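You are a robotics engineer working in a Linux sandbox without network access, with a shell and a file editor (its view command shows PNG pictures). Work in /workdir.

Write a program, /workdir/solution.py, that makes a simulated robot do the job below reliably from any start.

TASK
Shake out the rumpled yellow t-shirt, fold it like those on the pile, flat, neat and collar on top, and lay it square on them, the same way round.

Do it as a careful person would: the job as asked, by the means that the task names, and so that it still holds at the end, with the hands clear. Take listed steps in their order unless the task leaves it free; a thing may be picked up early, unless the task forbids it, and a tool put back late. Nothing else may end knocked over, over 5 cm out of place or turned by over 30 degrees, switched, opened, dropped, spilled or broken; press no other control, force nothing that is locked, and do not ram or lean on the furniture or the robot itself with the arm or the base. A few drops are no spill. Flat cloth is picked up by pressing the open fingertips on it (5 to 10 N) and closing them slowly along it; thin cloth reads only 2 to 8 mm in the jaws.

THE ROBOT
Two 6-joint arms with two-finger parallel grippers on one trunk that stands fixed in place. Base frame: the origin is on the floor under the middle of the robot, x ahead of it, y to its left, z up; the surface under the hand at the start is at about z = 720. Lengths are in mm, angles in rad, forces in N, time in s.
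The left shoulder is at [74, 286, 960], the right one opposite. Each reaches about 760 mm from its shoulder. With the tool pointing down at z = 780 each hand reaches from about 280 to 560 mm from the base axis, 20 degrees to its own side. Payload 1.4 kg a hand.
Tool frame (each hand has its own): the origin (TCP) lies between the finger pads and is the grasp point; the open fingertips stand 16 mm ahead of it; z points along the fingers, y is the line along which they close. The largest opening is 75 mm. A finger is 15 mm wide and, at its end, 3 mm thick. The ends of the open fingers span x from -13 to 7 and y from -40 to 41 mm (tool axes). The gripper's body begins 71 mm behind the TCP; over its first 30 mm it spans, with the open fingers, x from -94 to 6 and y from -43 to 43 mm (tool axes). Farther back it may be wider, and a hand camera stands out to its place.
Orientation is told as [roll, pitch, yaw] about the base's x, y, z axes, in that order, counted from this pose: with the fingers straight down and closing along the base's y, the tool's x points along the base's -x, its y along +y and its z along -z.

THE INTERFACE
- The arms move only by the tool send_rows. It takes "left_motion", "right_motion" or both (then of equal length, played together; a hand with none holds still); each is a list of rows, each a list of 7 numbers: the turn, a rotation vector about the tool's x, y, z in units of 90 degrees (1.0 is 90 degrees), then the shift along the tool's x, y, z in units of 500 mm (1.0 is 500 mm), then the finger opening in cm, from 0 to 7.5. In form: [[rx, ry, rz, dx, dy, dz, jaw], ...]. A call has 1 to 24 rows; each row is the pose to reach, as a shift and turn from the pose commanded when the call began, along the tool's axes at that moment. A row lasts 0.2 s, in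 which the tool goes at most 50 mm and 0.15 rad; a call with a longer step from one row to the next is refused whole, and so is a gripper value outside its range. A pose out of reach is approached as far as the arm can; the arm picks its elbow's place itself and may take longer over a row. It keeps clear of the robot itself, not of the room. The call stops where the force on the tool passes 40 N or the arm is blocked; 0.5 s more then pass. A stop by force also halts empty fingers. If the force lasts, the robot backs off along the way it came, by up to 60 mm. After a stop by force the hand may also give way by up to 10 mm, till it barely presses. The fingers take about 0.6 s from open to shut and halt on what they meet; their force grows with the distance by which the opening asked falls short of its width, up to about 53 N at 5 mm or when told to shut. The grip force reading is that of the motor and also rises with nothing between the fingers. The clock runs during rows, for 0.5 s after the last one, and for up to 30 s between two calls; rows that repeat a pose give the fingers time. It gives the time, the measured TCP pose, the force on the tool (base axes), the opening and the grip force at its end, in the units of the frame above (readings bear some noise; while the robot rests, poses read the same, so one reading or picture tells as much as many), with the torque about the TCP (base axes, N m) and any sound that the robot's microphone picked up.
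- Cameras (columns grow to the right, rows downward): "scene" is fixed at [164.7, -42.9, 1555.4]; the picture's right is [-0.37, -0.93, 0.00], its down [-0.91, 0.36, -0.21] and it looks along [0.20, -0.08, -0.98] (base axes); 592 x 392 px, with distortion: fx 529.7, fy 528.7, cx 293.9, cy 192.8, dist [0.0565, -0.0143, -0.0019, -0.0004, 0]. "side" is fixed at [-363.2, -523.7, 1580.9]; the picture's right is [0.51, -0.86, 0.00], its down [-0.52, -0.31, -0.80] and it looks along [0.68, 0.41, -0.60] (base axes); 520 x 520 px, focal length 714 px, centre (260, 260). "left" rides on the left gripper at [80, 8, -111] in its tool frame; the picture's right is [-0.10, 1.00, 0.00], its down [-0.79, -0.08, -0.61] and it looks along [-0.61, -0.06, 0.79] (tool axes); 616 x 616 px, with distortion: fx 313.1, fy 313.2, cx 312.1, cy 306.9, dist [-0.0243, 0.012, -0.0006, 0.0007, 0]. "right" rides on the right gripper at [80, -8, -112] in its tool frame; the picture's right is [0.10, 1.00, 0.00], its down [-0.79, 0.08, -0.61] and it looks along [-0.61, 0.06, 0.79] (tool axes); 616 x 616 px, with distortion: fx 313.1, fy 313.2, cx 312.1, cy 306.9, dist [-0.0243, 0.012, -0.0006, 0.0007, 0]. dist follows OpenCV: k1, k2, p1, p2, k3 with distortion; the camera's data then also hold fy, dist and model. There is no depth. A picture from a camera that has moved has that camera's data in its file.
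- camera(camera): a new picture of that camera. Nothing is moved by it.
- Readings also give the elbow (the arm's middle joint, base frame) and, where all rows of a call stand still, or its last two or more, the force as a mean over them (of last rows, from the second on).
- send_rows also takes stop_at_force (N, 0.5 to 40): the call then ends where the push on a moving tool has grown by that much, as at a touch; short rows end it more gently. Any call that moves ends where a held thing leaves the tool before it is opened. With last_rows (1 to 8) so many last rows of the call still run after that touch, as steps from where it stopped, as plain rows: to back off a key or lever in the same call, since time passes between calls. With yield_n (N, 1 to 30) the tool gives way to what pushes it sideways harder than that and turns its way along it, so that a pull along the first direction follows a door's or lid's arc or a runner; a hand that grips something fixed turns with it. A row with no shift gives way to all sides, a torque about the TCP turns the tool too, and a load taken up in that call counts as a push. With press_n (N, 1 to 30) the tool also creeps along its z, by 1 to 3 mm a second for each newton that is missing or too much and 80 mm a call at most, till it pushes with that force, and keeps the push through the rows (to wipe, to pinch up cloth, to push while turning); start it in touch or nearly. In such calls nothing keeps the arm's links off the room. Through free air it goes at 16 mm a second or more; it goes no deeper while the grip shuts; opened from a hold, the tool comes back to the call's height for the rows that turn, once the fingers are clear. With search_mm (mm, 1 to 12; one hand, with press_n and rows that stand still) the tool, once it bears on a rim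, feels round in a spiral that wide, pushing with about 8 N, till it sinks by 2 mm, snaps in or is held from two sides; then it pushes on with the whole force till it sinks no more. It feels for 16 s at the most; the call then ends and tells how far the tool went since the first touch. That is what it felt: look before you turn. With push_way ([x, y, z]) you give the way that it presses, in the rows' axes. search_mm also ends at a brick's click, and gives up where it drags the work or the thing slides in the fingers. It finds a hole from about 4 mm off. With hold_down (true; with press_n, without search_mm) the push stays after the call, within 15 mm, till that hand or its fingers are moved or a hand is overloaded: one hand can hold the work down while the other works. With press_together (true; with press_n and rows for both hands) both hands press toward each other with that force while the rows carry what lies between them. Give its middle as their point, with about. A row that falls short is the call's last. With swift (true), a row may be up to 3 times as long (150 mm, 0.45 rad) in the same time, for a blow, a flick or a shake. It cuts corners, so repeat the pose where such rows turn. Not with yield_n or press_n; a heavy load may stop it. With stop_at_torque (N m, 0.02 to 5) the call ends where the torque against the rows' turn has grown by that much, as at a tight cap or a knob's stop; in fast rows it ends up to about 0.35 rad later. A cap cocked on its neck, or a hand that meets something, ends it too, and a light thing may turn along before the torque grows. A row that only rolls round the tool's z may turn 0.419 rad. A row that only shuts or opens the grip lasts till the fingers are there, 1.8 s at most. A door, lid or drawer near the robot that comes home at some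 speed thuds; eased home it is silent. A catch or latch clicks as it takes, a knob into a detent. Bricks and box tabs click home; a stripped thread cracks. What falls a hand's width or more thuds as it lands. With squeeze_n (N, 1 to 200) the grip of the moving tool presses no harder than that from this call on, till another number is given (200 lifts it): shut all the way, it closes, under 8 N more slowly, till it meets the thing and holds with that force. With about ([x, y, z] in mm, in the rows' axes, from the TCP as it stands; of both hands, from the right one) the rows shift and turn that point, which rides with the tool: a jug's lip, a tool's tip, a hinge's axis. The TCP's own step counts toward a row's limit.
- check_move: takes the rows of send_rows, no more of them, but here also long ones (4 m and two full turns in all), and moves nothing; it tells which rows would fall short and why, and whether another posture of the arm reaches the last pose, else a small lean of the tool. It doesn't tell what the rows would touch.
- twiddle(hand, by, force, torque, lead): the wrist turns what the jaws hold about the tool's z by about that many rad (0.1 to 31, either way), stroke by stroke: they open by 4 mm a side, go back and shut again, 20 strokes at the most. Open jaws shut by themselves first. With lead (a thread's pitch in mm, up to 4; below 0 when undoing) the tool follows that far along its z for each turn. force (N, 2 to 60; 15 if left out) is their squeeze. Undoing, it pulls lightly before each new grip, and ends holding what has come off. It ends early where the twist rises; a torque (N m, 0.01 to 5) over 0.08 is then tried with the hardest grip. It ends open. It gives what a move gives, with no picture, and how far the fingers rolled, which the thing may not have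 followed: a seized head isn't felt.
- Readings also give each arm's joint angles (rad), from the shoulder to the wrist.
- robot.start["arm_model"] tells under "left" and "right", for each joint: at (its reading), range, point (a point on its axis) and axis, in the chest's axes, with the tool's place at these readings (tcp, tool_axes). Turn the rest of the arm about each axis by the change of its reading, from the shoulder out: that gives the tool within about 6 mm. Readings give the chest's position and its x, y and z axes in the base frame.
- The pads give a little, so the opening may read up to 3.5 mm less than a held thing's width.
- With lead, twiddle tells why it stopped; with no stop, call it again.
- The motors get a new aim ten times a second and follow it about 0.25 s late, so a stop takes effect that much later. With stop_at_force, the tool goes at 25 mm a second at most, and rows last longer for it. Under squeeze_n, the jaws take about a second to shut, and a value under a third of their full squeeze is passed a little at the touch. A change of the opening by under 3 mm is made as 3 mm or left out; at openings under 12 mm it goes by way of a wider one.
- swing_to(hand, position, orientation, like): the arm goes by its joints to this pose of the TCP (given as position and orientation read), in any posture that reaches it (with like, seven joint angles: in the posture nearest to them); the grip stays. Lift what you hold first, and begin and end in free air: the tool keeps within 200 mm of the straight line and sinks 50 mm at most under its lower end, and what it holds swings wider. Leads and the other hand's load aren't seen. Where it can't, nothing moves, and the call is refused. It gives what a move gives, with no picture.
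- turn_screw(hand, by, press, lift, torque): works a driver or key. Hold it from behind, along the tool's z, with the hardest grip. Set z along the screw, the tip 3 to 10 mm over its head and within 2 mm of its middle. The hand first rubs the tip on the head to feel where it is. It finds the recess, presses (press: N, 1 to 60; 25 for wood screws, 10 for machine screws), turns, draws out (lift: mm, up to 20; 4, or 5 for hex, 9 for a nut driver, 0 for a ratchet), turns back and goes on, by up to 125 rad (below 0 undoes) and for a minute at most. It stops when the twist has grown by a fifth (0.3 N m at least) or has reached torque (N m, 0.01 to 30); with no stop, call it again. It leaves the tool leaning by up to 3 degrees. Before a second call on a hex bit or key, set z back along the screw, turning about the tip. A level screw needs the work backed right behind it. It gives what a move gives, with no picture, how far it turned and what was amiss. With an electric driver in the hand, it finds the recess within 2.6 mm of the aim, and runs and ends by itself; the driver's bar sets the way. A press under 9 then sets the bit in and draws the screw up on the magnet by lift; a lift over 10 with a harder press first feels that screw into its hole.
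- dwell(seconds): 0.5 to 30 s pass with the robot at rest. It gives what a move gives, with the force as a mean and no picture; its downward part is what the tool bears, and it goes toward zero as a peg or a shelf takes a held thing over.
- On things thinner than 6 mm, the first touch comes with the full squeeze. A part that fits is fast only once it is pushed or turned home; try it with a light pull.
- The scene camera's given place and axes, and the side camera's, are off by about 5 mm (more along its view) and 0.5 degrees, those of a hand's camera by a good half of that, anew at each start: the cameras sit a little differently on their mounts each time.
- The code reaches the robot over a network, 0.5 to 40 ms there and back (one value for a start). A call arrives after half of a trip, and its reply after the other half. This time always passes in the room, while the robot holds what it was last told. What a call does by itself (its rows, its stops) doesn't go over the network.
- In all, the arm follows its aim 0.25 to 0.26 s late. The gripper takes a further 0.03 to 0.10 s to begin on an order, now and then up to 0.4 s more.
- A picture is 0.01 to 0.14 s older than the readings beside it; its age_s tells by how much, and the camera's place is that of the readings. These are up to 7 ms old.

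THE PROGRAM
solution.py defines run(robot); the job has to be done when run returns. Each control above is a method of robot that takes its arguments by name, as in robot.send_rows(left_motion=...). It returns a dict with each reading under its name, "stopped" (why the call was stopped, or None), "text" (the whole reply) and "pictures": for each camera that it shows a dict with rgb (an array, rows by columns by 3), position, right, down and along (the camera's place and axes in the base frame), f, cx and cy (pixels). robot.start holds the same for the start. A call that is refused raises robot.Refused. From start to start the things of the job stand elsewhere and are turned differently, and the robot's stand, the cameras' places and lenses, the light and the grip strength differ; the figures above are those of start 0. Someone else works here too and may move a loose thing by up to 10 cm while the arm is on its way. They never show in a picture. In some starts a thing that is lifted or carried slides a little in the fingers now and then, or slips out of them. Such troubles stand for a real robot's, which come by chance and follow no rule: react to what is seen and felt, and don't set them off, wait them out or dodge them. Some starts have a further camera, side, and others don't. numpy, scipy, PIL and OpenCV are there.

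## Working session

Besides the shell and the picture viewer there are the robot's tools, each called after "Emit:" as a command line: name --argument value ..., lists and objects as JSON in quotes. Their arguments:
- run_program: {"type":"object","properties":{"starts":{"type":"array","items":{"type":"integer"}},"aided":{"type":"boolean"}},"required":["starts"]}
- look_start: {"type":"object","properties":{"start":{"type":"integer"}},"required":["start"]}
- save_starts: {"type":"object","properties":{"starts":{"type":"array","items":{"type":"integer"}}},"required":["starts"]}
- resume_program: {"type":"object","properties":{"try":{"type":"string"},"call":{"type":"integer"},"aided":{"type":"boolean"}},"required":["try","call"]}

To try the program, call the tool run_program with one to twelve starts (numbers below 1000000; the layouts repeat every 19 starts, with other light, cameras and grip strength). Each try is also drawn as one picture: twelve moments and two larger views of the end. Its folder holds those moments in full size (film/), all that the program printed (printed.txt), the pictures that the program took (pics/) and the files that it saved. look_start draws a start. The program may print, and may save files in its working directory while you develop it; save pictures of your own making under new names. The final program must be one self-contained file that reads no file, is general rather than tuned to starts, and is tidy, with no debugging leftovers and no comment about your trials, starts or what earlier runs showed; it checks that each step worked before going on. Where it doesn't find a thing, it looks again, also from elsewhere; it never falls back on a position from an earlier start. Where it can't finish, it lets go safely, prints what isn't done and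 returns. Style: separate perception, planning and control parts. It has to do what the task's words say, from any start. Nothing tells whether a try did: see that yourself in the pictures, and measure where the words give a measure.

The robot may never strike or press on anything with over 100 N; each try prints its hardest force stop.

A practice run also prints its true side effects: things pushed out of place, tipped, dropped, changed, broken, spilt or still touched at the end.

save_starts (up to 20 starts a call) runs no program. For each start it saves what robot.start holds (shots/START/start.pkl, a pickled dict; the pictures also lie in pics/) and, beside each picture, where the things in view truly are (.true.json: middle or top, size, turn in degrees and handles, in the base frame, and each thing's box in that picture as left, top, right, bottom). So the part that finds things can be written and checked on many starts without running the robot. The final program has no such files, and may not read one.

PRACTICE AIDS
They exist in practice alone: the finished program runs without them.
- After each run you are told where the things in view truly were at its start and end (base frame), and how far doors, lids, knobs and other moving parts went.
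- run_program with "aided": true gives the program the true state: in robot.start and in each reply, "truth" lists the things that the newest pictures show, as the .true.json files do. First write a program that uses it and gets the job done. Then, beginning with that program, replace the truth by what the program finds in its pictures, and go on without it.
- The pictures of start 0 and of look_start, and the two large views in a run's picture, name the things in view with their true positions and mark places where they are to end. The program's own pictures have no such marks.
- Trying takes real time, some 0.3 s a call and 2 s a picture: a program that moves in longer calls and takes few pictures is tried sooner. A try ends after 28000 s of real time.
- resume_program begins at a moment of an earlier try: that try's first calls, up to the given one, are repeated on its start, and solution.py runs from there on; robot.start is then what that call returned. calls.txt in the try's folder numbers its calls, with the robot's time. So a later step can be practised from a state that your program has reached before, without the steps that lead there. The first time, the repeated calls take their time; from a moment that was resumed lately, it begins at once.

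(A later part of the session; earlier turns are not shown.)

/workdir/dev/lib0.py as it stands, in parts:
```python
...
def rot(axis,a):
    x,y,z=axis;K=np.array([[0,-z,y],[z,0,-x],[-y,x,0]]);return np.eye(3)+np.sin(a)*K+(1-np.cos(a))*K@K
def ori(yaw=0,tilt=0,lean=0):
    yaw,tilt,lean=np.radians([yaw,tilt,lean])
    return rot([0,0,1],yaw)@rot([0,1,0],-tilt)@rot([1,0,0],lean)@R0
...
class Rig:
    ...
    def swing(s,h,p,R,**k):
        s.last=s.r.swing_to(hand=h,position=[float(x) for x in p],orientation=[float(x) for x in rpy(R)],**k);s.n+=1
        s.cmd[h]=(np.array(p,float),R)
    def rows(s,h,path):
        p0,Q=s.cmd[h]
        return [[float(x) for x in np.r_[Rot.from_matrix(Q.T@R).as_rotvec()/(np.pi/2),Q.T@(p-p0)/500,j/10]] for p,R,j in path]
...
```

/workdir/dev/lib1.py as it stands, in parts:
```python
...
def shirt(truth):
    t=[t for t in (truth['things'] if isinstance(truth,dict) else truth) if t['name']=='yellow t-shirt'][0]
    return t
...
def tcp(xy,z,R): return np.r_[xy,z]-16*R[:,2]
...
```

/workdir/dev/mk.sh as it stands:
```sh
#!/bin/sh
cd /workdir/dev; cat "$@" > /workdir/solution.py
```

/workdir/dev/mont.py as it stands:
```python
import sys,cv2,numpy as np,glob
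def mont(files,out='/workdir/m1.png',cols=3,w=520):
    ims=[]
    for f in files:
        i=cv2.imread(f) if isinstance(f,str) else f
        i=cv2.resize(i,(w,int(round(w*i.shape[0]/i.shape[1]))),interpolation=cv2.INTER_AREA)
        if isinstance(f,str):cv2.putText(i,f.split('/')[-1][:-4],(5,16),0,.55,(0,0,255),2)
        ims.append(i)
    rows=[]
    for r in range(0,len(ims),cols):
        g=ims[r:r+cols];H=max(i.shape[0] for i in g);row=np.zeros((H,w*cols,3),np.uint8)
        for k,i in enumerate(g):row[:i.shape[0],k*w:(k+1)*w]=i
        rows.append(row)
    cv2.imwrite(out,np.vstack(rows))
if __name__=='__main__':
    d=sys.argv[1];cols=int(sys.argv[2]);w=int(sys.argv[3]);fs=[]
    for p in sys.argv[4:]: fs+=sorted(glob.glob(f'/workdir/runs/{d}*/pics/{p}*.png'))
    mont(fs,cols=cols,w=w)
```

Emit:
run_program --starts '[3,1,2,7]' --aided true

```text
start 3: the program ran to its end; ended at 40 s after 25 calls; force stops 0; side effects: none; picture: runs/004_start3/film.png
truly, at the start (base frame, mm): yellow t-shirt middle [434.0, 25.0, 722.0], its own corners (two of the hem, then the upper outer ends) [[200.0, 187.0, 722.0], [206.0, -146.0, 722.0], [554.0, -225.0, 723.0], [544.0, 279.0, 723.0]], the middle of its top edge [637.0, 29.0, 722.0], 100% lying open; folded yellow t-shirt middle [371.0, -388.0, 751.0], turned -89.0 degrees; folded yellow t-shirt middle [369.0, -385.0, 730.0], turned -91.0 degrees; checked tea towel middle [364.0, 460.0, 733.0], its own corners [[203.0, 354.0, 721.0], [487.0, 313.0, 721.0], [517.0, 566.0, 721.0], [240.0, 579.0, 721.0]], 48% lying open
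truly, at the end (base frame, mm): yellow t-shirt middle [431.0, 14.0, 728.0], its own corners (two of the hem, then the upper outer ends) [[201.0, 87.0, 727.0], [270.0, -142.0, 722.0], [460.0, -141.0, 721.0], [508.0, 4.0, 741.0]], the middle of its top edge [631.0, 32.0, 722.0], 61% lying open; checked tea towel middle [364.0, 460.0, 733.0], its own corners [[203.0, 354.0, 721.0], [487.0, 313.0, 721.0], [517.0, 566.0, 721.0], [240.0, 579.0, 721.0]], 48% lying open; folded yellow t-shirt middle [371.0, -388.0, 751.0], turned -89.0 degrees; folded yellow t-shirt middle [369.0, -385.0, 730.0], turned -91.0 degrees
[1] t=2.2 down 
     r [ 423. -132.  747.] d [1.6 1.7 2.9] dr [ 0.2 -0.1 -0.1] F [1.4, 1.0, -0.2] w 40.4 0.0
[2] t=3.5 press 
     r [ 423. -132.  738.] d [ 1.9  1.3 -6.5] dr [ 0.2 -0.2 -0.2] F [-0.2, 0.7, 2.4] w 40.4 0.0
[3] t=14.1 shut 
     r [ 423. -129.  736.] d [ 2.1  4.7 -7.9] dr [ 1.1 -0.  -0.1] F [-1.9, 0.0, 7.6] w 3.0 9.3
[5] t=15.1 up 
     r [ 420. -130.  750.] d [ -0.7   3.2 -29.5] dr [ 0.9  0.5 -0.2] F [0.0, -1.1, -1.6] w 2.8 8.1
TRUTH held {'centre': [430.0, 32.0, 725.0], 'top_z': 760.0, 'own_corners': [[201.0, 170.0, 722.0], [265.0, -147.0, 722.0], [456.0, -148.0, 721.0], [540.0, 266.0, 722.0]], 'lies_open': 0.86, 'neck': [632.0, 15.0, 722.0]} real 122
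[9] t=18.3 open 
     r [417.  -5. 764.] d [-0.3 -4.8  3.3] dr [-0.7 -0.2  0.4] F [-0.5, -0.1, 1.2] w 29.8 0.1
TRUTH mid edge {'centre': [430.0, 31.0, 725.0], 'top_z': 757.0, 'own_corners': [[201.0, 170.0, 722.0], [264.0, -148.0, 722.0], [456.0, -148.0, 721.0], [540.0, 266.0, 722.0]], 'lies_open': 0.86, 'neck': [632.0, 15.0, 722.0]} real 136
[11] t=24.3 down 
     l [501. 249. 747.] d [2.5 0.3 3.3] dr [ 0.3 -0.3  0.2] F [-0.2, 0.1, 0.0] w 40.0 0.1
[12] t=25.6 press 
     l [500. 249. 738.] d [ 1.7  0.8 -5.9] dr [ 0.3 -0.1  0.3] F [-0.5, -0.9, 2.7] w 40.0 0.0
[13] t=31.6 shut 
     l [500. 248. 736.] d [ 1.9 -0.6 -8. ] dr [-0.3 -0.3  0.1] F [-2.2, 0.4, 8.9] w 2.2 10.5
[15] t=32.6 up 
     l [497. 248. 743.] d [ -1.5  -0.  -36.1] dr [-0.2  0.5  0.1] F [3.3, -1.3, -1.2] w 2.2 9.3
TRUTH held {'centre': [431.0, 14.0, 729.0], 'top_z': 769.0, 'own_corners': [[201.0, 87.0, 727.0], [270.0, -142.0, 722.0], [460.0, -141.0, 721.0], [508.0, 13.0, 761.0]], 'lies_open': 0.61, 'neck': [631.0, 32.0, 722.0]} real 222
[19] t=37.0 open 
     l [500.  -7. 768.] d [2.3 1.4 7.8] dr [-0.2 -0.2 -0.4] F [-0.1, -0.4, 0.2] w 30.4 0.1
TRUTH sleeve {'centre': [431.0, 14.0, 728.0], 'top_z': 762.0, 'own_corners': [[201.0, 87.0, 727.0], [270.0, -142.0, 722.0], [460.0, -141.0, 721.0], [508.0, 4.0, 741.0]], 'lies_open': 0.61, 'neck': [631.0, 32.0, 722.0]} real 243

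start 1: the program ran to its end; ended at 25 s after 19 calls; force stops 0; side effects: none; picture: runs/004_start1/film.png
truly, at the start (base frame, mm): yellow t-shirt middle [421.0, 15.0, 722.0], its own corners (two of the hem, then the upper outer ends) [[183.0, 172.0, 722.0], [197.0, -161.0, 722.0], [546.0, -232.0, 722.0], [525.0, 272.0, 723.0]], the middle of its top edge [624.0, 23.0, 722.0], 100% lying open; folded yellow t-shirt middle [371.0, -388.0, 751.0], turned -89.0 degrees; checked tea towel middle [364.0, 460.0, 733.0], its own corners [[203.0, 354.0, 721.0], [487.0, 313.0, 721.0], [517.0, 566.0, 721.0], [240.0, 579.0, 721.0]], 48% lying open; folded yellow t-shirt middle [369.0, -385.0, 730.0], turned -91.0 degrees
truly, at the end (base frame, mm): yellow t-shirt middle [533.0, 13.0, 727.0], its own corners (two of the hem, then the upper outer ends) [[659.0, 166.0, 749.0], [663.0, -133.0, 737.0], [450.0, -190.0, 729.0], [407.0, 224.0, 721.0]], the middle of its top edge [336.0, 6.0, 727.0], 81% lying open; checked tea towel middle [364.0, 460.0, 733.0], its own corners [[203.0, 354.0, 721.0], [487.0, 313.0, 721.0], [517.0, 566.0, 721.0], [240.0, 579.0, 721.0]], 48% lying open; folded yellow t-shirt middle [371.0, -388.0, 751.0], turned -89.0 degrees; folded yellow t-shirt middle [369.0, -385.0, 730.0], turned -91.0 degrees
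[0.7, 0.1, 1.1] w 40.0 0.1
     r [ 227. -151.  746.] d [1.1 0.5 2.6] dr [-0.5 -0.3  0.1] F [0.1, 0.2, 0.9] w 39.8 0.1
[2] t=3.5 press 
     l [213. 163. 738.] d [-1.2 -1.  -5.2] dr [-0.2 -0.2  0.1] F [1.6, 0.9, 6.1] w 40.0 0.0
     r [ 226. -151.  743.] d [0.  0.8 0.1] dr [-0.3 -0.4  0.1] F [1.6, -0.5, 6.3] w 39.8 0.0
[3] t=9.5 shut 
     l [211. 158. 738.] d [-3.4 -6.1 -5.3] dr [-1.7  0.6  0.9] F [0.8, -0.1, 8.3] w 2.5 13.0
     r [ 224. -145.  742.] d [-2.5  6.8 -0.9] dr [ 1.7  0.6 -0.6] F [1.8, 0.9, 8.7] w 2.8 19.8
[6] t=10.5 up 
     l [210. 158. 761.] d [ -4.1  -6.3 -17. ] dr [-1.7 -0.1  0.6] F [0.6, -1.0, -0.5] w 2.5 12.2
     r [ 225. -146.  766.] d [ -1.2   5.9 -12.1] dr [ 1.9 -0.1 -0.6] F [0.8, 2.2, 0.2] w 2.5 18.6
[7] t=13.8 high 
     l [ 418.  154. 1210.] d [  0.1 -10.8  -0.8] dr [ 1.2  0.6 -0.6] F [-0.5, 0.0, -0.1] w 2.5 12.3
     r [ 414. -124. 1207.] d [-3.7 10.7 -2.9] dr [-1.7  0.5  0.4] F [-1.5, -2.1, -2.6] w 2.5 18.5
TRUTH high {'centre': [441.0, 14.0, 1024.0], 'top_z': 1222.0, 'own_corners': [[419.0, 158.0, 1173.0], [414.0, -123.0, 1183.0], [397.0, -127.0, 900.0], [412.0, 154.0, 897.0]], 'lies_open': 0.16, 'neck': [439.0, 10.0, 829.0]} real 117
[10] t=15.3 back 
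     l [ 281.  158. 1210.] d [33.3 -7.4 -0.4] dr [ 1.6  0.2 -0.8] F [0.8, -1.7, 1.3] w 2.5 12.2
     r [ 298. -127. 1207.] d [50.   8.1 -2.9] dr [-1.9  0.3  1. ] F [-0.7, 1.1, 0.4] w 2.5 19.6
TRUTH back {'centre': [293.0, 15.0, 1026.0], 'top_z': 1221.0, 'own_corners': [[281.0, 163.0, 1173.0], [296.0, -123.0, 1182.0], [243.0, -141.0, 907.0], [244.0, 187.0, 903.0]], 'lies_open': 0.2, 'neck': [254.0, 10.0, 833.0]} real 129
[11] t=19.9 laid 
     l [660. 164. 766.] d [29.1 -1.1  3.4] dr [ 1.3  0.3 -0.8] F [-5.1, 1.1, 1.2] w 2.5 12.0
     r [ 668. -130.  784.] d [36.9  4.6 20.8] dr [-0.9  0.2  1. ] F [-1.2, -0.2, 1.6] w 2.5 18.9
TRUTH laid {'centre': [531.0, 14.0, 731.0], 'top_z': 792.0, 'own_corners': [[657.0, 174.0, 734.0], [667.0, -127.0, 758.0], [450.0, -190.0, 729.0], [407.0, 224.0, 721.0]], 'lies_open': 0.77, 'neck': [336.0, 6.0, 727.0]} real 157
[12] t=21.3 open 
     l [660. 163. 767.] d [29.7 -2.   4.2] dr [ 1.1  0.1 -1. ] F [0.4, -0.2, 0.0] w 30.6 0.1
     r [ 659. -134.  767.] d [28.6  0.8  3.5] dr [-2.1  2.5  0.7] F [1.1, -0.4, -1.4] w 29.7 0.0
TRUTH flipped {'centre': [533.0, 13.0, 727.0], 'top_z': 756.0, 'own_corners': [[659.0, 166.0, 749.0], [663.0, -133.0, 737.0], [450.0, -190.0, 729.0], [407.0, 224.0, 721.0]], 'lies_open': 0.81, 'neck': [336.0, 6.0, 727.0]} real 180

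start 2: the program ran to its end; ended at 8 s after 15 calls; force stops 0; side effects: none; picture: runs/004_start2/film.png
truly, at the start (base frame, mm): yellow t-shirt middle [428.0, -19.0, 722.0], its own corners (two of the hem, then the upper outer ends) [[202.0, 154.0, 722.0], [192.0, -179.0, 722.0], [535.0, -275.0, 722.0], [550.0, 229.0, 723.0]], the middle of its top edge [631.0, -25.0, 722.0], 100% lying open; folded yellow t-shirt middle [371.0, -438.0, 751.0], turned -89.0 degrees; folded yellow t-shirt middle [369.0, -435.0, 730.0], turned -91.0 degrees; checked tea towel middle [364.0, 410.0, 733.0], its own corners [[203.0, 304.0, 721.0], [487.0, 263.0, 721.0], [517.0, 516.0, 721.0], [240.0, 529.0, 721.0]], 48% lying open
truly, at the end (base frame, mm): yellow t-shirt middle [428.0, -19.0, 722.0], its own corners (two of the hem, then the upper outer ends) [[202.0, 154.0, 722.0], [192.0, -179.0, 722.0], [535.0, -275.0, 722.0], [550.0, 229.0, 723.0]], the middle of its top edge [631.0, -25.0, 722.0], 100% lying open; folded yellow t-shirt middle [371.0, -438.0, 751.0], turned -89.0 degrees; folded yellow t-shirt middle [369.0, -435.0, 730.0], turned -91.0 degrees
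[1] t=1.8 down 
     l [ 256. -100.  834.] d [34.3 72.8 91. ] dr [-1.4 -6.   6.1] F [0.3, 0.4, 0.0] w 49.0 0.2
     r [ 440. -221.  836.] d [-50.4  22.2  91.6] dr [ 0.3 -0.3 -0.3] F [-2.8, -0.3, 0.7] w 49.0 0.0
[2] t=3.3 press 
     l [253. -97. 821.] d [31.  76.  77.6] dr [-0.7 -5.6  6. ] F [0.7, -0.2, 0.2] w 40.0 0.0
     r [ 441. -221.  824.] d [-49.1  22.3  79.9] dr [ 0.3 -0.4  0. ] F [-1.2, -0.2, 0.1] w 40.0 0.0
[3] t=4.6 shut 
     l [252. -97. 815.] d [30.2 76.  71.8] dr [-0.8 -5.4  6.1] F [1.1, -1.5, 0.0] w 0.0 39.4
     r [ 442. -220.  820.] d [-49.   22.6  75.7] dr [ 0.3 -0.3  0. ] F [-0.4, -0.4, -0.1] w 0.0 38.5
[6] t=5.6 up 
     l [250. -97. 845.] d [27.8 75.6 66.9] dr [-0.7 -5.4  6.1] F [-0.4, 0.3, 0.9] w 0.0 38.9
     r [ 440. -221.  848.] d [-50.   22.1  69.2] dr [ 0.2  0.2 -0. ] F [-0.4, -0.5, -0.4] w 0.0 38.6
[7] t=6.3 folded 
     l [249. -98. 845.] d [ 23.1 -58.3  84.7] dr [-0.4 -4.5  6.1] F [0.9, -0.9, 0.5] w 0.0 39.3
     r [ 454. -212.  855.] d [ -37.9 -225.9   95.3] dr [ 0.4 20.   0.2] F [-1.2, -1.3, 0.2] w 0.0 38.6
TRUTH held {'centre': [428.0, -19.0, 722.0], 'top_z': 729.0, 'own_corners': [[202.0, 154.0, 722.0], [192.0, -179.0, 722.0], [535.0, -275.0, 722.0], [550.0, 229.0, 723.0]], 'lies_open': 1.0, 'neck': [631.0, -25.0, 722.0]} real 12
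[11] t=7.4 open 
     l [248. -98. 845.] d [ 22.7 -58.6  84.9] dr [-0.4 -4.4  6. ] F [0.5, -0.6, -0.5] w 30.1 0.1
     r [ 454. -212.  854.] d [ -37.8 -226.1   93.6] dr [ 0.3 20.3  0.1] F [0.6, 0.8, 0.4] w 30.1 0.0
TRUTH two hand {'centre': [428.0, -19.0, 722.0], 'top_z': 729.0, 'own_corners': [[202.0, 154.0, 722.0], [192.0, -179.0, 722.0], [535.0, -275.0, 722.0], [550.0, 229.0, 723.0]], 'lies_open': 1.0, 'neck': [631.0, -25.0, 722.0]} real 18

start 7: the program ran to its end; ended at 10 s after 16 calls; force stops 1, the hardest at 40 N; side effects: none; picture: runs/004_start7/film.png
truly, at the start (base frame, mm): yellow t-shirt middle [403.0, -28.0, 722.0], its own corners (two of the hem, then the upper outer ends) [[169.0, 135.0, 722.0], [174.0, -198.0, 722.0], [522.0, -279.0, 723.0], [514.0, 226.0, 723.0]], the middle of its top edge [606.0, -25.0, 722.0], 100% lying open; folded yellow t-shirt middle [371.0, -438.0, 751.0], turned -89.0 degrees; folded yellow t-shirt middle [369.0, -435.0, 730.0], turned -91.0 degrees; checked tea towel middle [364.0, 410.0, 733.0], its own corners [[203.0, 304.0, 721.0], [487.0, 263.0, 721.0], [517.0, 516.0, 721.0], [240.0, 529.0, 721.0]], 48% lying open
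truly, at the end (base frame, mm): yellow t-shirt middle [403.0, -28.0, 722.0], its own corners (two of the hem, then the upper outer ends) [[169.0, 135.0, 722.0], [174.0, -198.0, 722.0], [522.0, -279.0, 723.0], [514.0, 226.0, 723.0]], the middle of its top edge [606.0, -25.0, 722.0], 100% lying open; folded yellow t-shirt middle [369.0, -435.0, 730.0], turned -91.0 degrees; folded yellow t-shirt middle [371.0, -438.0, 751.0], turned -89.0 degrees; checked tea towel middle [364.0, 410.0, 733.0], its own corners [[203.0, 304.0, 721.0], [487.0, 263.0, 721.0], [517.0, 516.0, 721.0], [240.0, 529.0, 721.0]], 48% lying open
[[-1.          0.          0.        ]
 [ 0.          0.81915204  0.57357644]
 [ 0.          0.57357644 -0.81915204]]
[1] t=2.2 down 
     r [ 305. -211.  747.] d [1.1 0.7 1.3] dr [-0.3 -0.   0.1] F [-0.7, -0.1, 1.0] w 30.4 0.0
stopped stopped in row 5 (right hand): the force on the tool passed its limit at 40 N (the readings are from after the stop); the commanded pose is now the measured one
[3] t=3.5 slid STOP:stopped in row 5 (right hand): the force on the tool passed its limit at 40 N (the readings are from after the stop); the commanded pose is now the measured one
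     r [ 304. -209.  745.] d [0. 0. 0.] dr [0. 0. 0.] F [0.1, 0.7, -0.4] w 30.4 0.1
[6] t=4.5 shut 
     r [ 306. -208.  744.] d [ 1.2  0.6 -0.8] dr [-0.  -0.5 -0.1] F [0.2, -0.9, -0.2] w 0.0 34.8
[8] t=7.7 over 
     r [306. -73. 800.] d [  2.2 -31.3  29.1] dr [13.  -0.5 -0.1] F [0.5, -0.6, -0.3] w 0.0 34.7
TRUTH held {'centre': [403.0, -28.0, 722.0], 'top_z': 728.0, 'own_corners': [[169.0, 135.0, 722.0], [174.0, -198.0, 722.0], [522.0, -279.0, 723.0], [514.0, 226.0, 723.0]], 'lies_open': 1.0, 'neck': [606.0, -25.0, 722.0]} real 16
[11] t=8.7 open 
     r [306. -73. 800.] d [  2.1 -31.4  29.2] dr [13.  -0.4 -0.1] F [-0.4, -0.4, -0.3] w 30.1 0.1
TRUTH scoop {'centre': [403.0, -28.0, 722.0], 'top_z': 728.0, 'own_corners': [[169.0, 135.0, 722.0], [174.0, -198.0, 722.0], [522.0, -279.0, 723.0], [514.0, 226.0, 723.0]], 'lies_open': 1.0, 'neck': [606.0, -25.0, 722.0]} real 20
```

```bash
cd /workdir; ls runs
```

```text
003_start3
004_start1
004_start2
004_start3
004_start7
```

```bash
cd /workdir/dev; ls ../runs/004_start3/pics ../runs/004_start1/pics ../runs/004_start7/pics | grep png | tr '\n' ' '; python3 -c "
from mont import mont
import glob
a=sorted(glob.glob('../runs/004_start3/pics/*.png'))[4:]
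b=sorted(glob.glob('../runs/004_start1/pics/*.png'))[4:]
mont(a,'../m1.png',4,440);mont(b+sorted(glob.glob('../runs/004_start7/pics/*.png'))[4:7],'../m2.png',4,440)"
```

```text
000_left.png 000_right.png 000_scene.png 000_side.png 005_left.png 006_right.png 009_scene.png 010_left.png 011_side.png 013_scene.png 015_scene.png 020_scene.png 021_side.png 000_left.png 000_right.png 000_scene.png 000_side.png 005_right.png 008_right.png 009_scene.png 010_side.png 013_scene.png 018_left.png 021_left.png 022_scene.png 023_side.png 026_scene.png 027_side.png 000_left.png 000_right.png 000_scene.png 000_side.png 002_right.png 004_right.png 005_side.png 007_right.png 010_right.png 011_scene.png 012_side.png 016_scene.png 017_side.png 
```

View /workdir/m1.png

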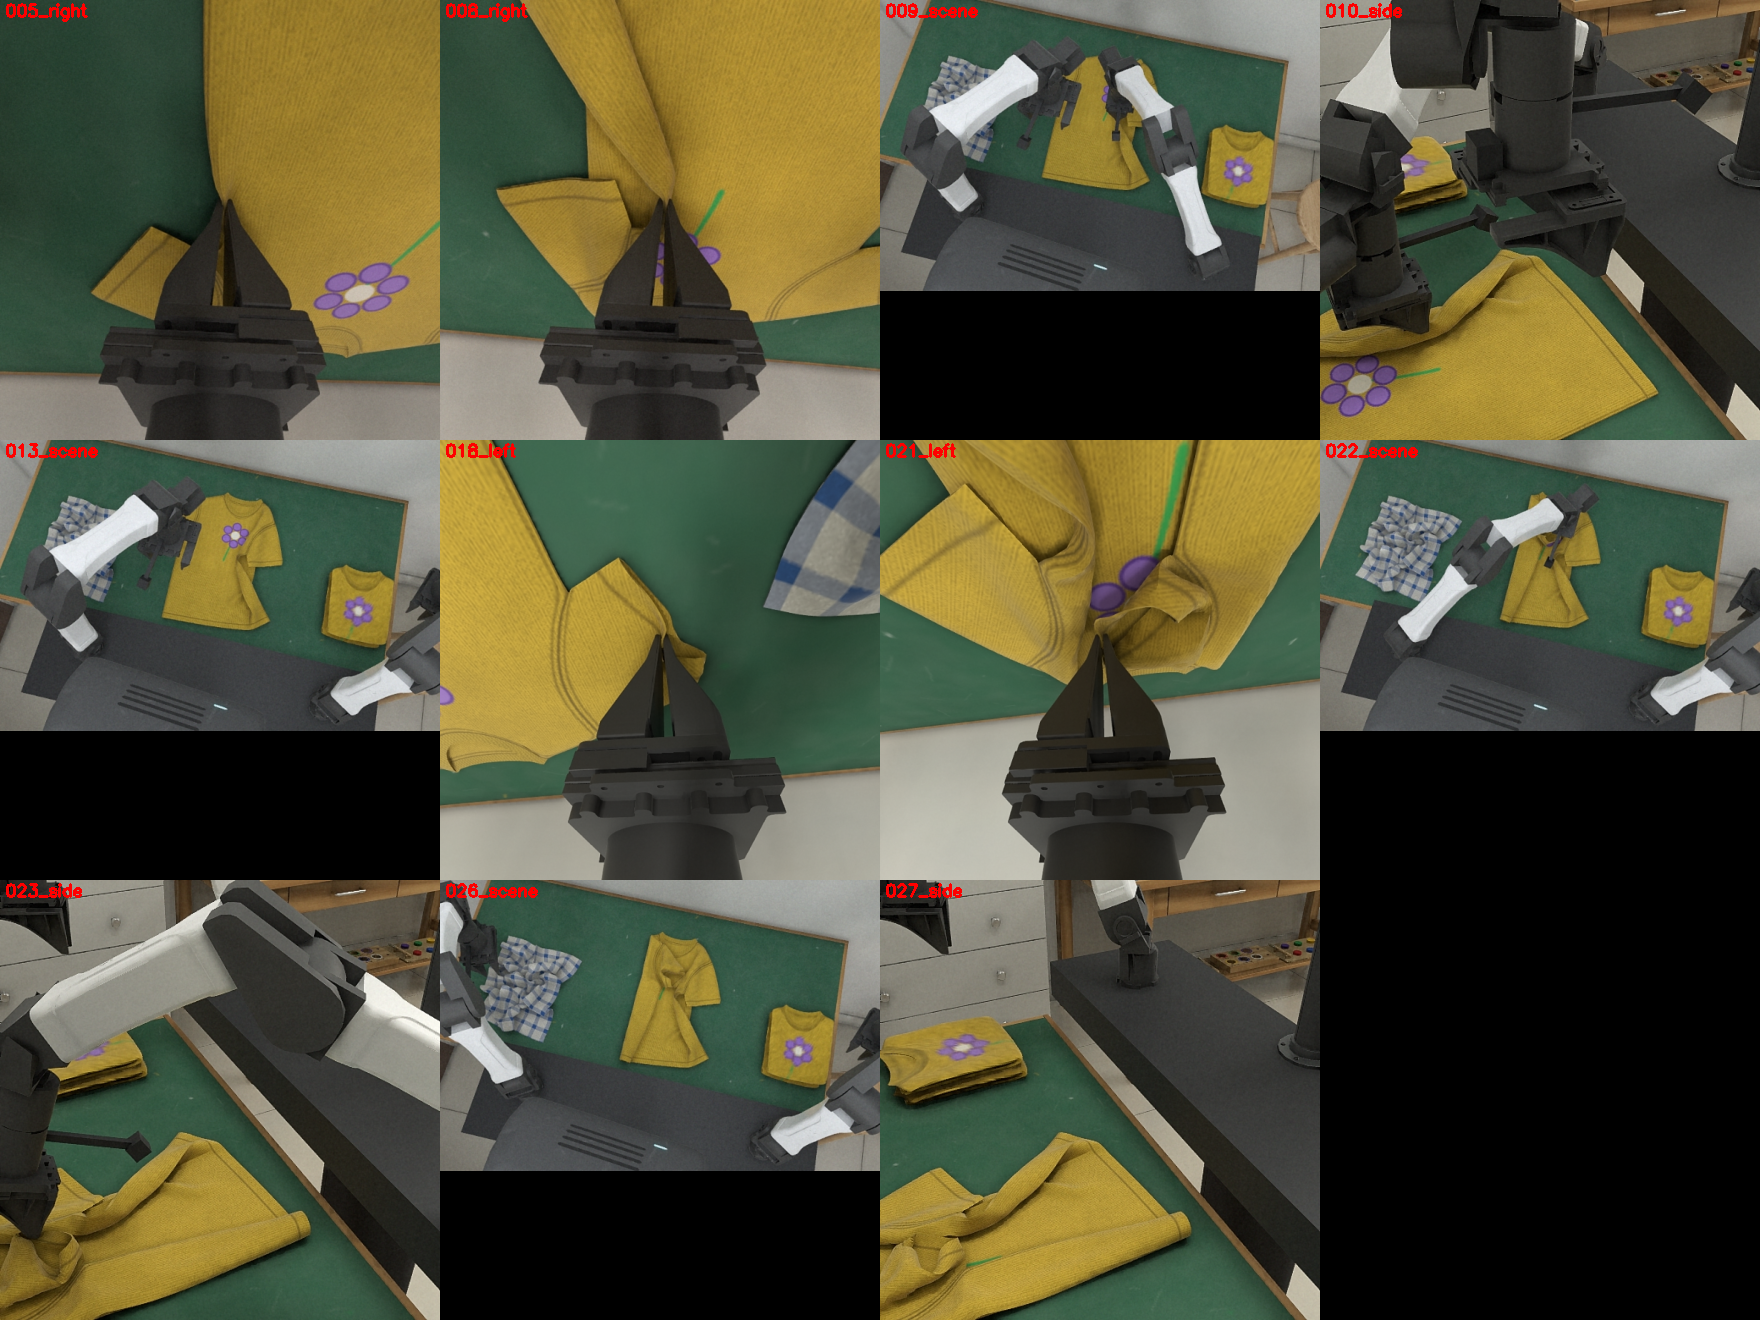

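View /workdir/m2.png

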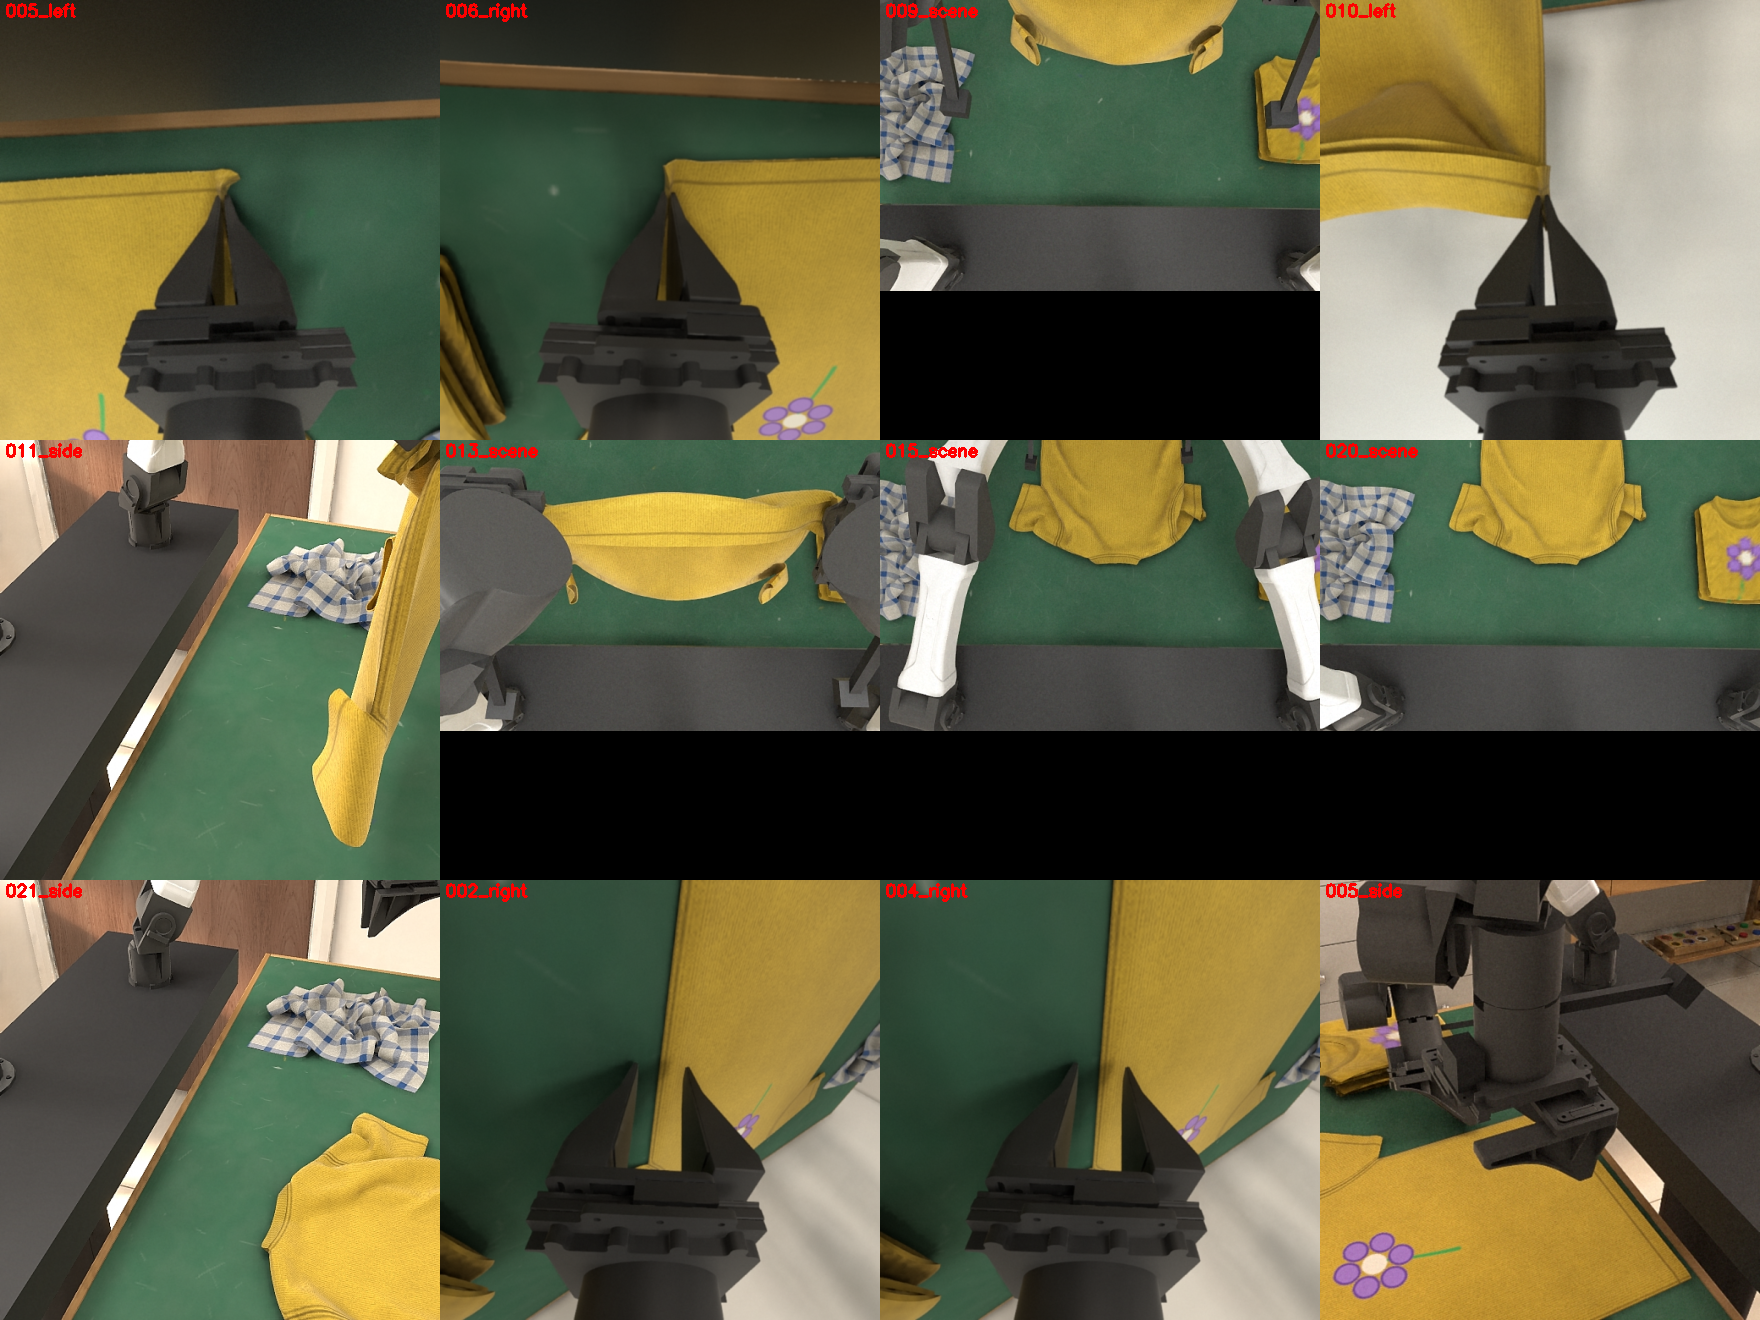

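```bash
cd /workdir/dev; cat > e3.py <<'EOF'
import sys
def run(robot):
    g=Rig(robot)
    out=open('log.txt','w')
    def P(*a): print(*a,file=out);out.flush()
    def ok(h,p,R):
        r=robot.check_move(**{h+'_motion':g.rows(h,[(np.array(p,float),R,40)])})
        return 'every row' in r['text']
    def wr(yaw,px,py): return rot([0,1,0],-np.radians(px))@rot([1,0,0],np.radians(py))@ori(yaw)
    t=shirt(robot.start['truth']);cx=t['centre'][0]
    g.swing('left',[230,620,960],ori(60,10))
    if abs(cx-434)<2:
        g.swing('right',[330,0,800],ori(0))
        r=robot.check_move(right_motion=g.rows('right',[(np.array([100,0,736.]),ori(0),40)]));P({k:v for k,v in r.items()})
        for y in (-200,0,80,130,180):
            for yaw in (0,30,60):
                s=''
                for px in (0,-15,-30):
                    best=None
                    for x in (300,270,240,210,190,170,150):
                        R=wr(yaw,px,10 if y>100 else 0)
                        if ok('right',tcp((x,y),722,R),R):best=x
                        elif best: break
                    s+=f' px{px}:{best}'
                P('y',y,'yaw',yaw,s)
    else:
        g.swing('right',[400,-180,1000],ori(0,30))
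        for z in (1000,1150,1240):
            for yaw in (-90,0,90):
                s=''
                for px in (15,30,45,60,75):
                    res=[]
                    for x in (180,220,260,300,340,500,600,660):
                        if ok('right',(x,-180,z),wr(yaw,px,0)):res.append(x)
                    s+=f' px{px}:{(res[0],res[-1]) if res else None}'
                P('z',z,'yaw',yaw,s)
EOF
./mk.sh lib0.py lib1.py e3.py
```

```text
(no output)
```

Emit:
run_program --starts '[3,1]' --aided true

```text
start 3: the program ran to its end; ended at 12 s after 231 calls; force stops 0; side effects: none; picture: runs/005_start3/film.png
truly, at the start (base frame, mm): yellow t-shirt middle [434.0, 25.0, 722.0], its own corners (two of the hem, then the upper outer ends) [[200.0, 187.0, 722.0], [206.0, -146.0, 722.0], [554.0, -225.0, 723.0], [544.0, 279.0, 723.0]], the middle of its top edge [637.0, 29.0, 722.0], 100% lying open; folded yellow t-shirt middle [371.0, -388.0, 751.0], turned -89.0 degrees; folded yellow t-shirt middle [369.0, -385.0, 730.0], turned -91.0 degrees; checked tea towel middle [364.0, 460.0, 733.0], its own corners [[203.0, 354.0, 721.0], [487.0, 313.0, 721.0], [517.0, 566.0, 721.0], [240.0, 579.0, 721.0]], 48% lying open
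truly, at the end (base frame, mm): yellow t-shirt middle [434.0, 25.0, 722.0], its own corners (two of the hem, then the upper outer ends) [[200.0, 187.0, 722.0], [206.0, -146.0, 722.0], [554.0, -225.0, 723.0], [544.0, 279.0, 723.0]], the middle of its top edge [637.0, 29.0, 722.0], 100% lying open; checked tea towel middle [364.0, 460.0, 733.0], its own corners [[203.0, 354.0, 721.0], [487.0, 313.0, 721.0], [517.0, 566.0, 721.0], [240.0, 579.0, 721.0]], 48% lying open; folded yellow t-shirt middle [369.0, -385.0, 730.0], turned -91.0 degrees; folded yellow t-shirt middle [371.0, -388.0, 751.0], turned -89.0 degrees

start 1: the program ran to its end; ended at 12 s after 362 calls; force stops 0; side effects: none; picture: runs/005_start1/film.png
truly, at the start (base frame, mm): yellow t-shirt middle [421.0, 15.0, 722.0], its own corners (two of the hem, then the upper outer ends) [[183.0, 172.0, 722.0], [197.0, -161.0, 722.0], [546.0, -232.0, 722.0], [525.0, 272.0, 723.0]], the middle of its top edge [624.0, 23.0, 722.0], 100% lying open; folded yellow t-shirt middle [371.0, -388.0, 751.0], turned -89.0 degrees; checked tea towel middle [364.0, 460.0, 733.0], its own corners [[203.0, 354.0, 721.0], [487.0, 313.0, 721.0], [517.0, 566.0, 721.0], [240.0, 579.0, 721.0]], 48% lying open; folded yellow t-shirt middle [369.0, -385.0, 730.0], turned -91.0 degrees
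truly, at the end (base frame, mm): yellow t-shirt middle [421.0, 15.0, 722.0], its own corners (two of the hem, then the upper outer ends) [[183.0, 172.0, 722.0], [197.0, -161.0, 722.0], [546.0, -232.0, 722.0], [525.0, 272.0, 723.0]], the middle of its top edge [624.0, 23.0, 722.0], 100% lying open; checked tea towel middle [364.0, 460.0, 733.0], its own corners [[203.0, 354.0, 721.0], [487.0, 313.0, 721.0], [517.0, 566.0, 721.0], [240.0, 579.0, 721.0]], 48% lying open; folded yellow t-shirt middle [371.0, -388.0, 751.0], turned -89.0 degrees; folded yellow t-shirt middle [369.0, -385.0, 730.0], turned -91.0 degrees
```

```bash
cd /workdir; cat runs/005*/log.txt
```

```text
z 1000 yaw -90  px15:(260, 500) px30:(260, 600) px45:(300, 660) px60:(300, 660) px75:(260, 660)
z 1000 yaw 0  px15:(180, 500) px30:(180, 500) px45:(180, 660) px60:(180, 660) px75:(220, 660)
z 1000 yaw 90  px15:(180, 500) px30:(180, 600) px45:(180, 660) px60:(220, 660) px75:(220, 660)
z 1150 yaw -90  px15:None px30:(300, 500) px45:(300, 600) px60:(300, 660) px75:(260, 660)
z 1150 yaw 0  px15:None px30:(340, 340) px45:(220, 500) px60:(220, 600) px75:(220, 660)
z 1150 yaw 90  px15:None px30:(300, 340) px45:(260, 500) px60:(260, 660) px75:(260, 660)
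z 1240 yaw -90  px15:None px30:None px45:(300, 340) px60:(300, 600) px75:(260, 660)
z 1240 yaw 0  px15:None px30:None px45:None px60:(260, 500) px75:(260, 600)
z 1240 yaw 90  px15:None px30:None px45:None px60:(300, 500) px75:(260, 660)
{'stopped': None, 'text': "right hand would fall short: row 1 (row 1: the arm would meet the robot's body; short by 74.0 mm and 0.0 rad; no clear posture reaches the last pose from here)", 'right hand would fall short': "row 1 (row 1: the arm would meet the robot's body; short by 74.0 mm and 0.0 rad; no clear posture reaches the last pose from here)", 'truth': [{'name': 'yellow t-shirt', 'centre': [434.0, 25.0, 722.0], 'corners': [[206.0, -146.0, 722.0], [554.0, -225.0, 723.0], [544.0, 279.0, 723.0], [200.0, 187.0, 722.0]], 'top_z': 728.0, 'own_corners': [[200.0, 187.0, 722.0], [206.0, -146.0, 722.0], [554.0, -225.0, 723.0], [544.0, 279.0, 723.0]], 'lies_open': 1.0, 'neck': [637.0, 29.0, 722.0]}, {'name': 'checked tea towel', 'centre': [364.0, 460.0, 733.0], 'corners': [[487.0, 313.0, 721.0], [517.0, 566.0, 721.0], [240.0, 579.0, 721.0], [203.0, 354.0, 721.0]], 'top_z': 767.0, 'own_corners': [[203.0, 354.0, 721.0], [487.0, 313.0, 721.0], [517.0, 566.0, 721.0], [240.0, 579.0, 721.0]], 'lies_open': 0.48}, {'name': 'folded yellow t-shirt', 'centre': [369.0, -385.0, 730.0], 'size': [189.0, 229.0, 21.0], 'yaw': -91.0, 'tilt': 0, 'foot_top_z': [718.0, 742.0]}, {'name': 'folded yellow t-shirt', 'centre': [371.0, -388.0, 751.0], 'size': [189.0, 229.0, 21.0], 'yaw': -89.0, 'tilt': 0, 'foot_top_z': [741.0, 762.0]}], 'pictures': {}}
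y -200 yaw 0  px0:270 px-15:170 px-30:150
y -200 yaw 30  px0:270 px-15:210 px-30:170
y -200 yaw 60  px0:240 px-15:210 px-30:190
y 0 yaw 0  px0:270 px-15:150 px-30:150
y 0 yaw 30  px0:270 px-15:210 px-30:170
y 0 yaw 60  px0:240 px-15:210 px-30:190
y 80 yaw 0  px0:270 px-15:170 px-30:150
y 80 yaw 30  px0:270 px-15:210 px-30:170
y 80 yaw 60  px0:240 px-15:210 px-30:190
y 130 yaw 0  px0:270 px-15:240 px-30:150
y 130 yaw 30  px0:270 px-15:240 px-30:190
y 130 yaw 60  px0:240 px-15:210 px-30:190
y 180 yaw 0  px0:270 px-15:240 px-30:150
y 180 yaw 30  px0:270 px-15:210 px-30:None
y 180 yaw 60  px0:240 px-15:210 px-30:None
```

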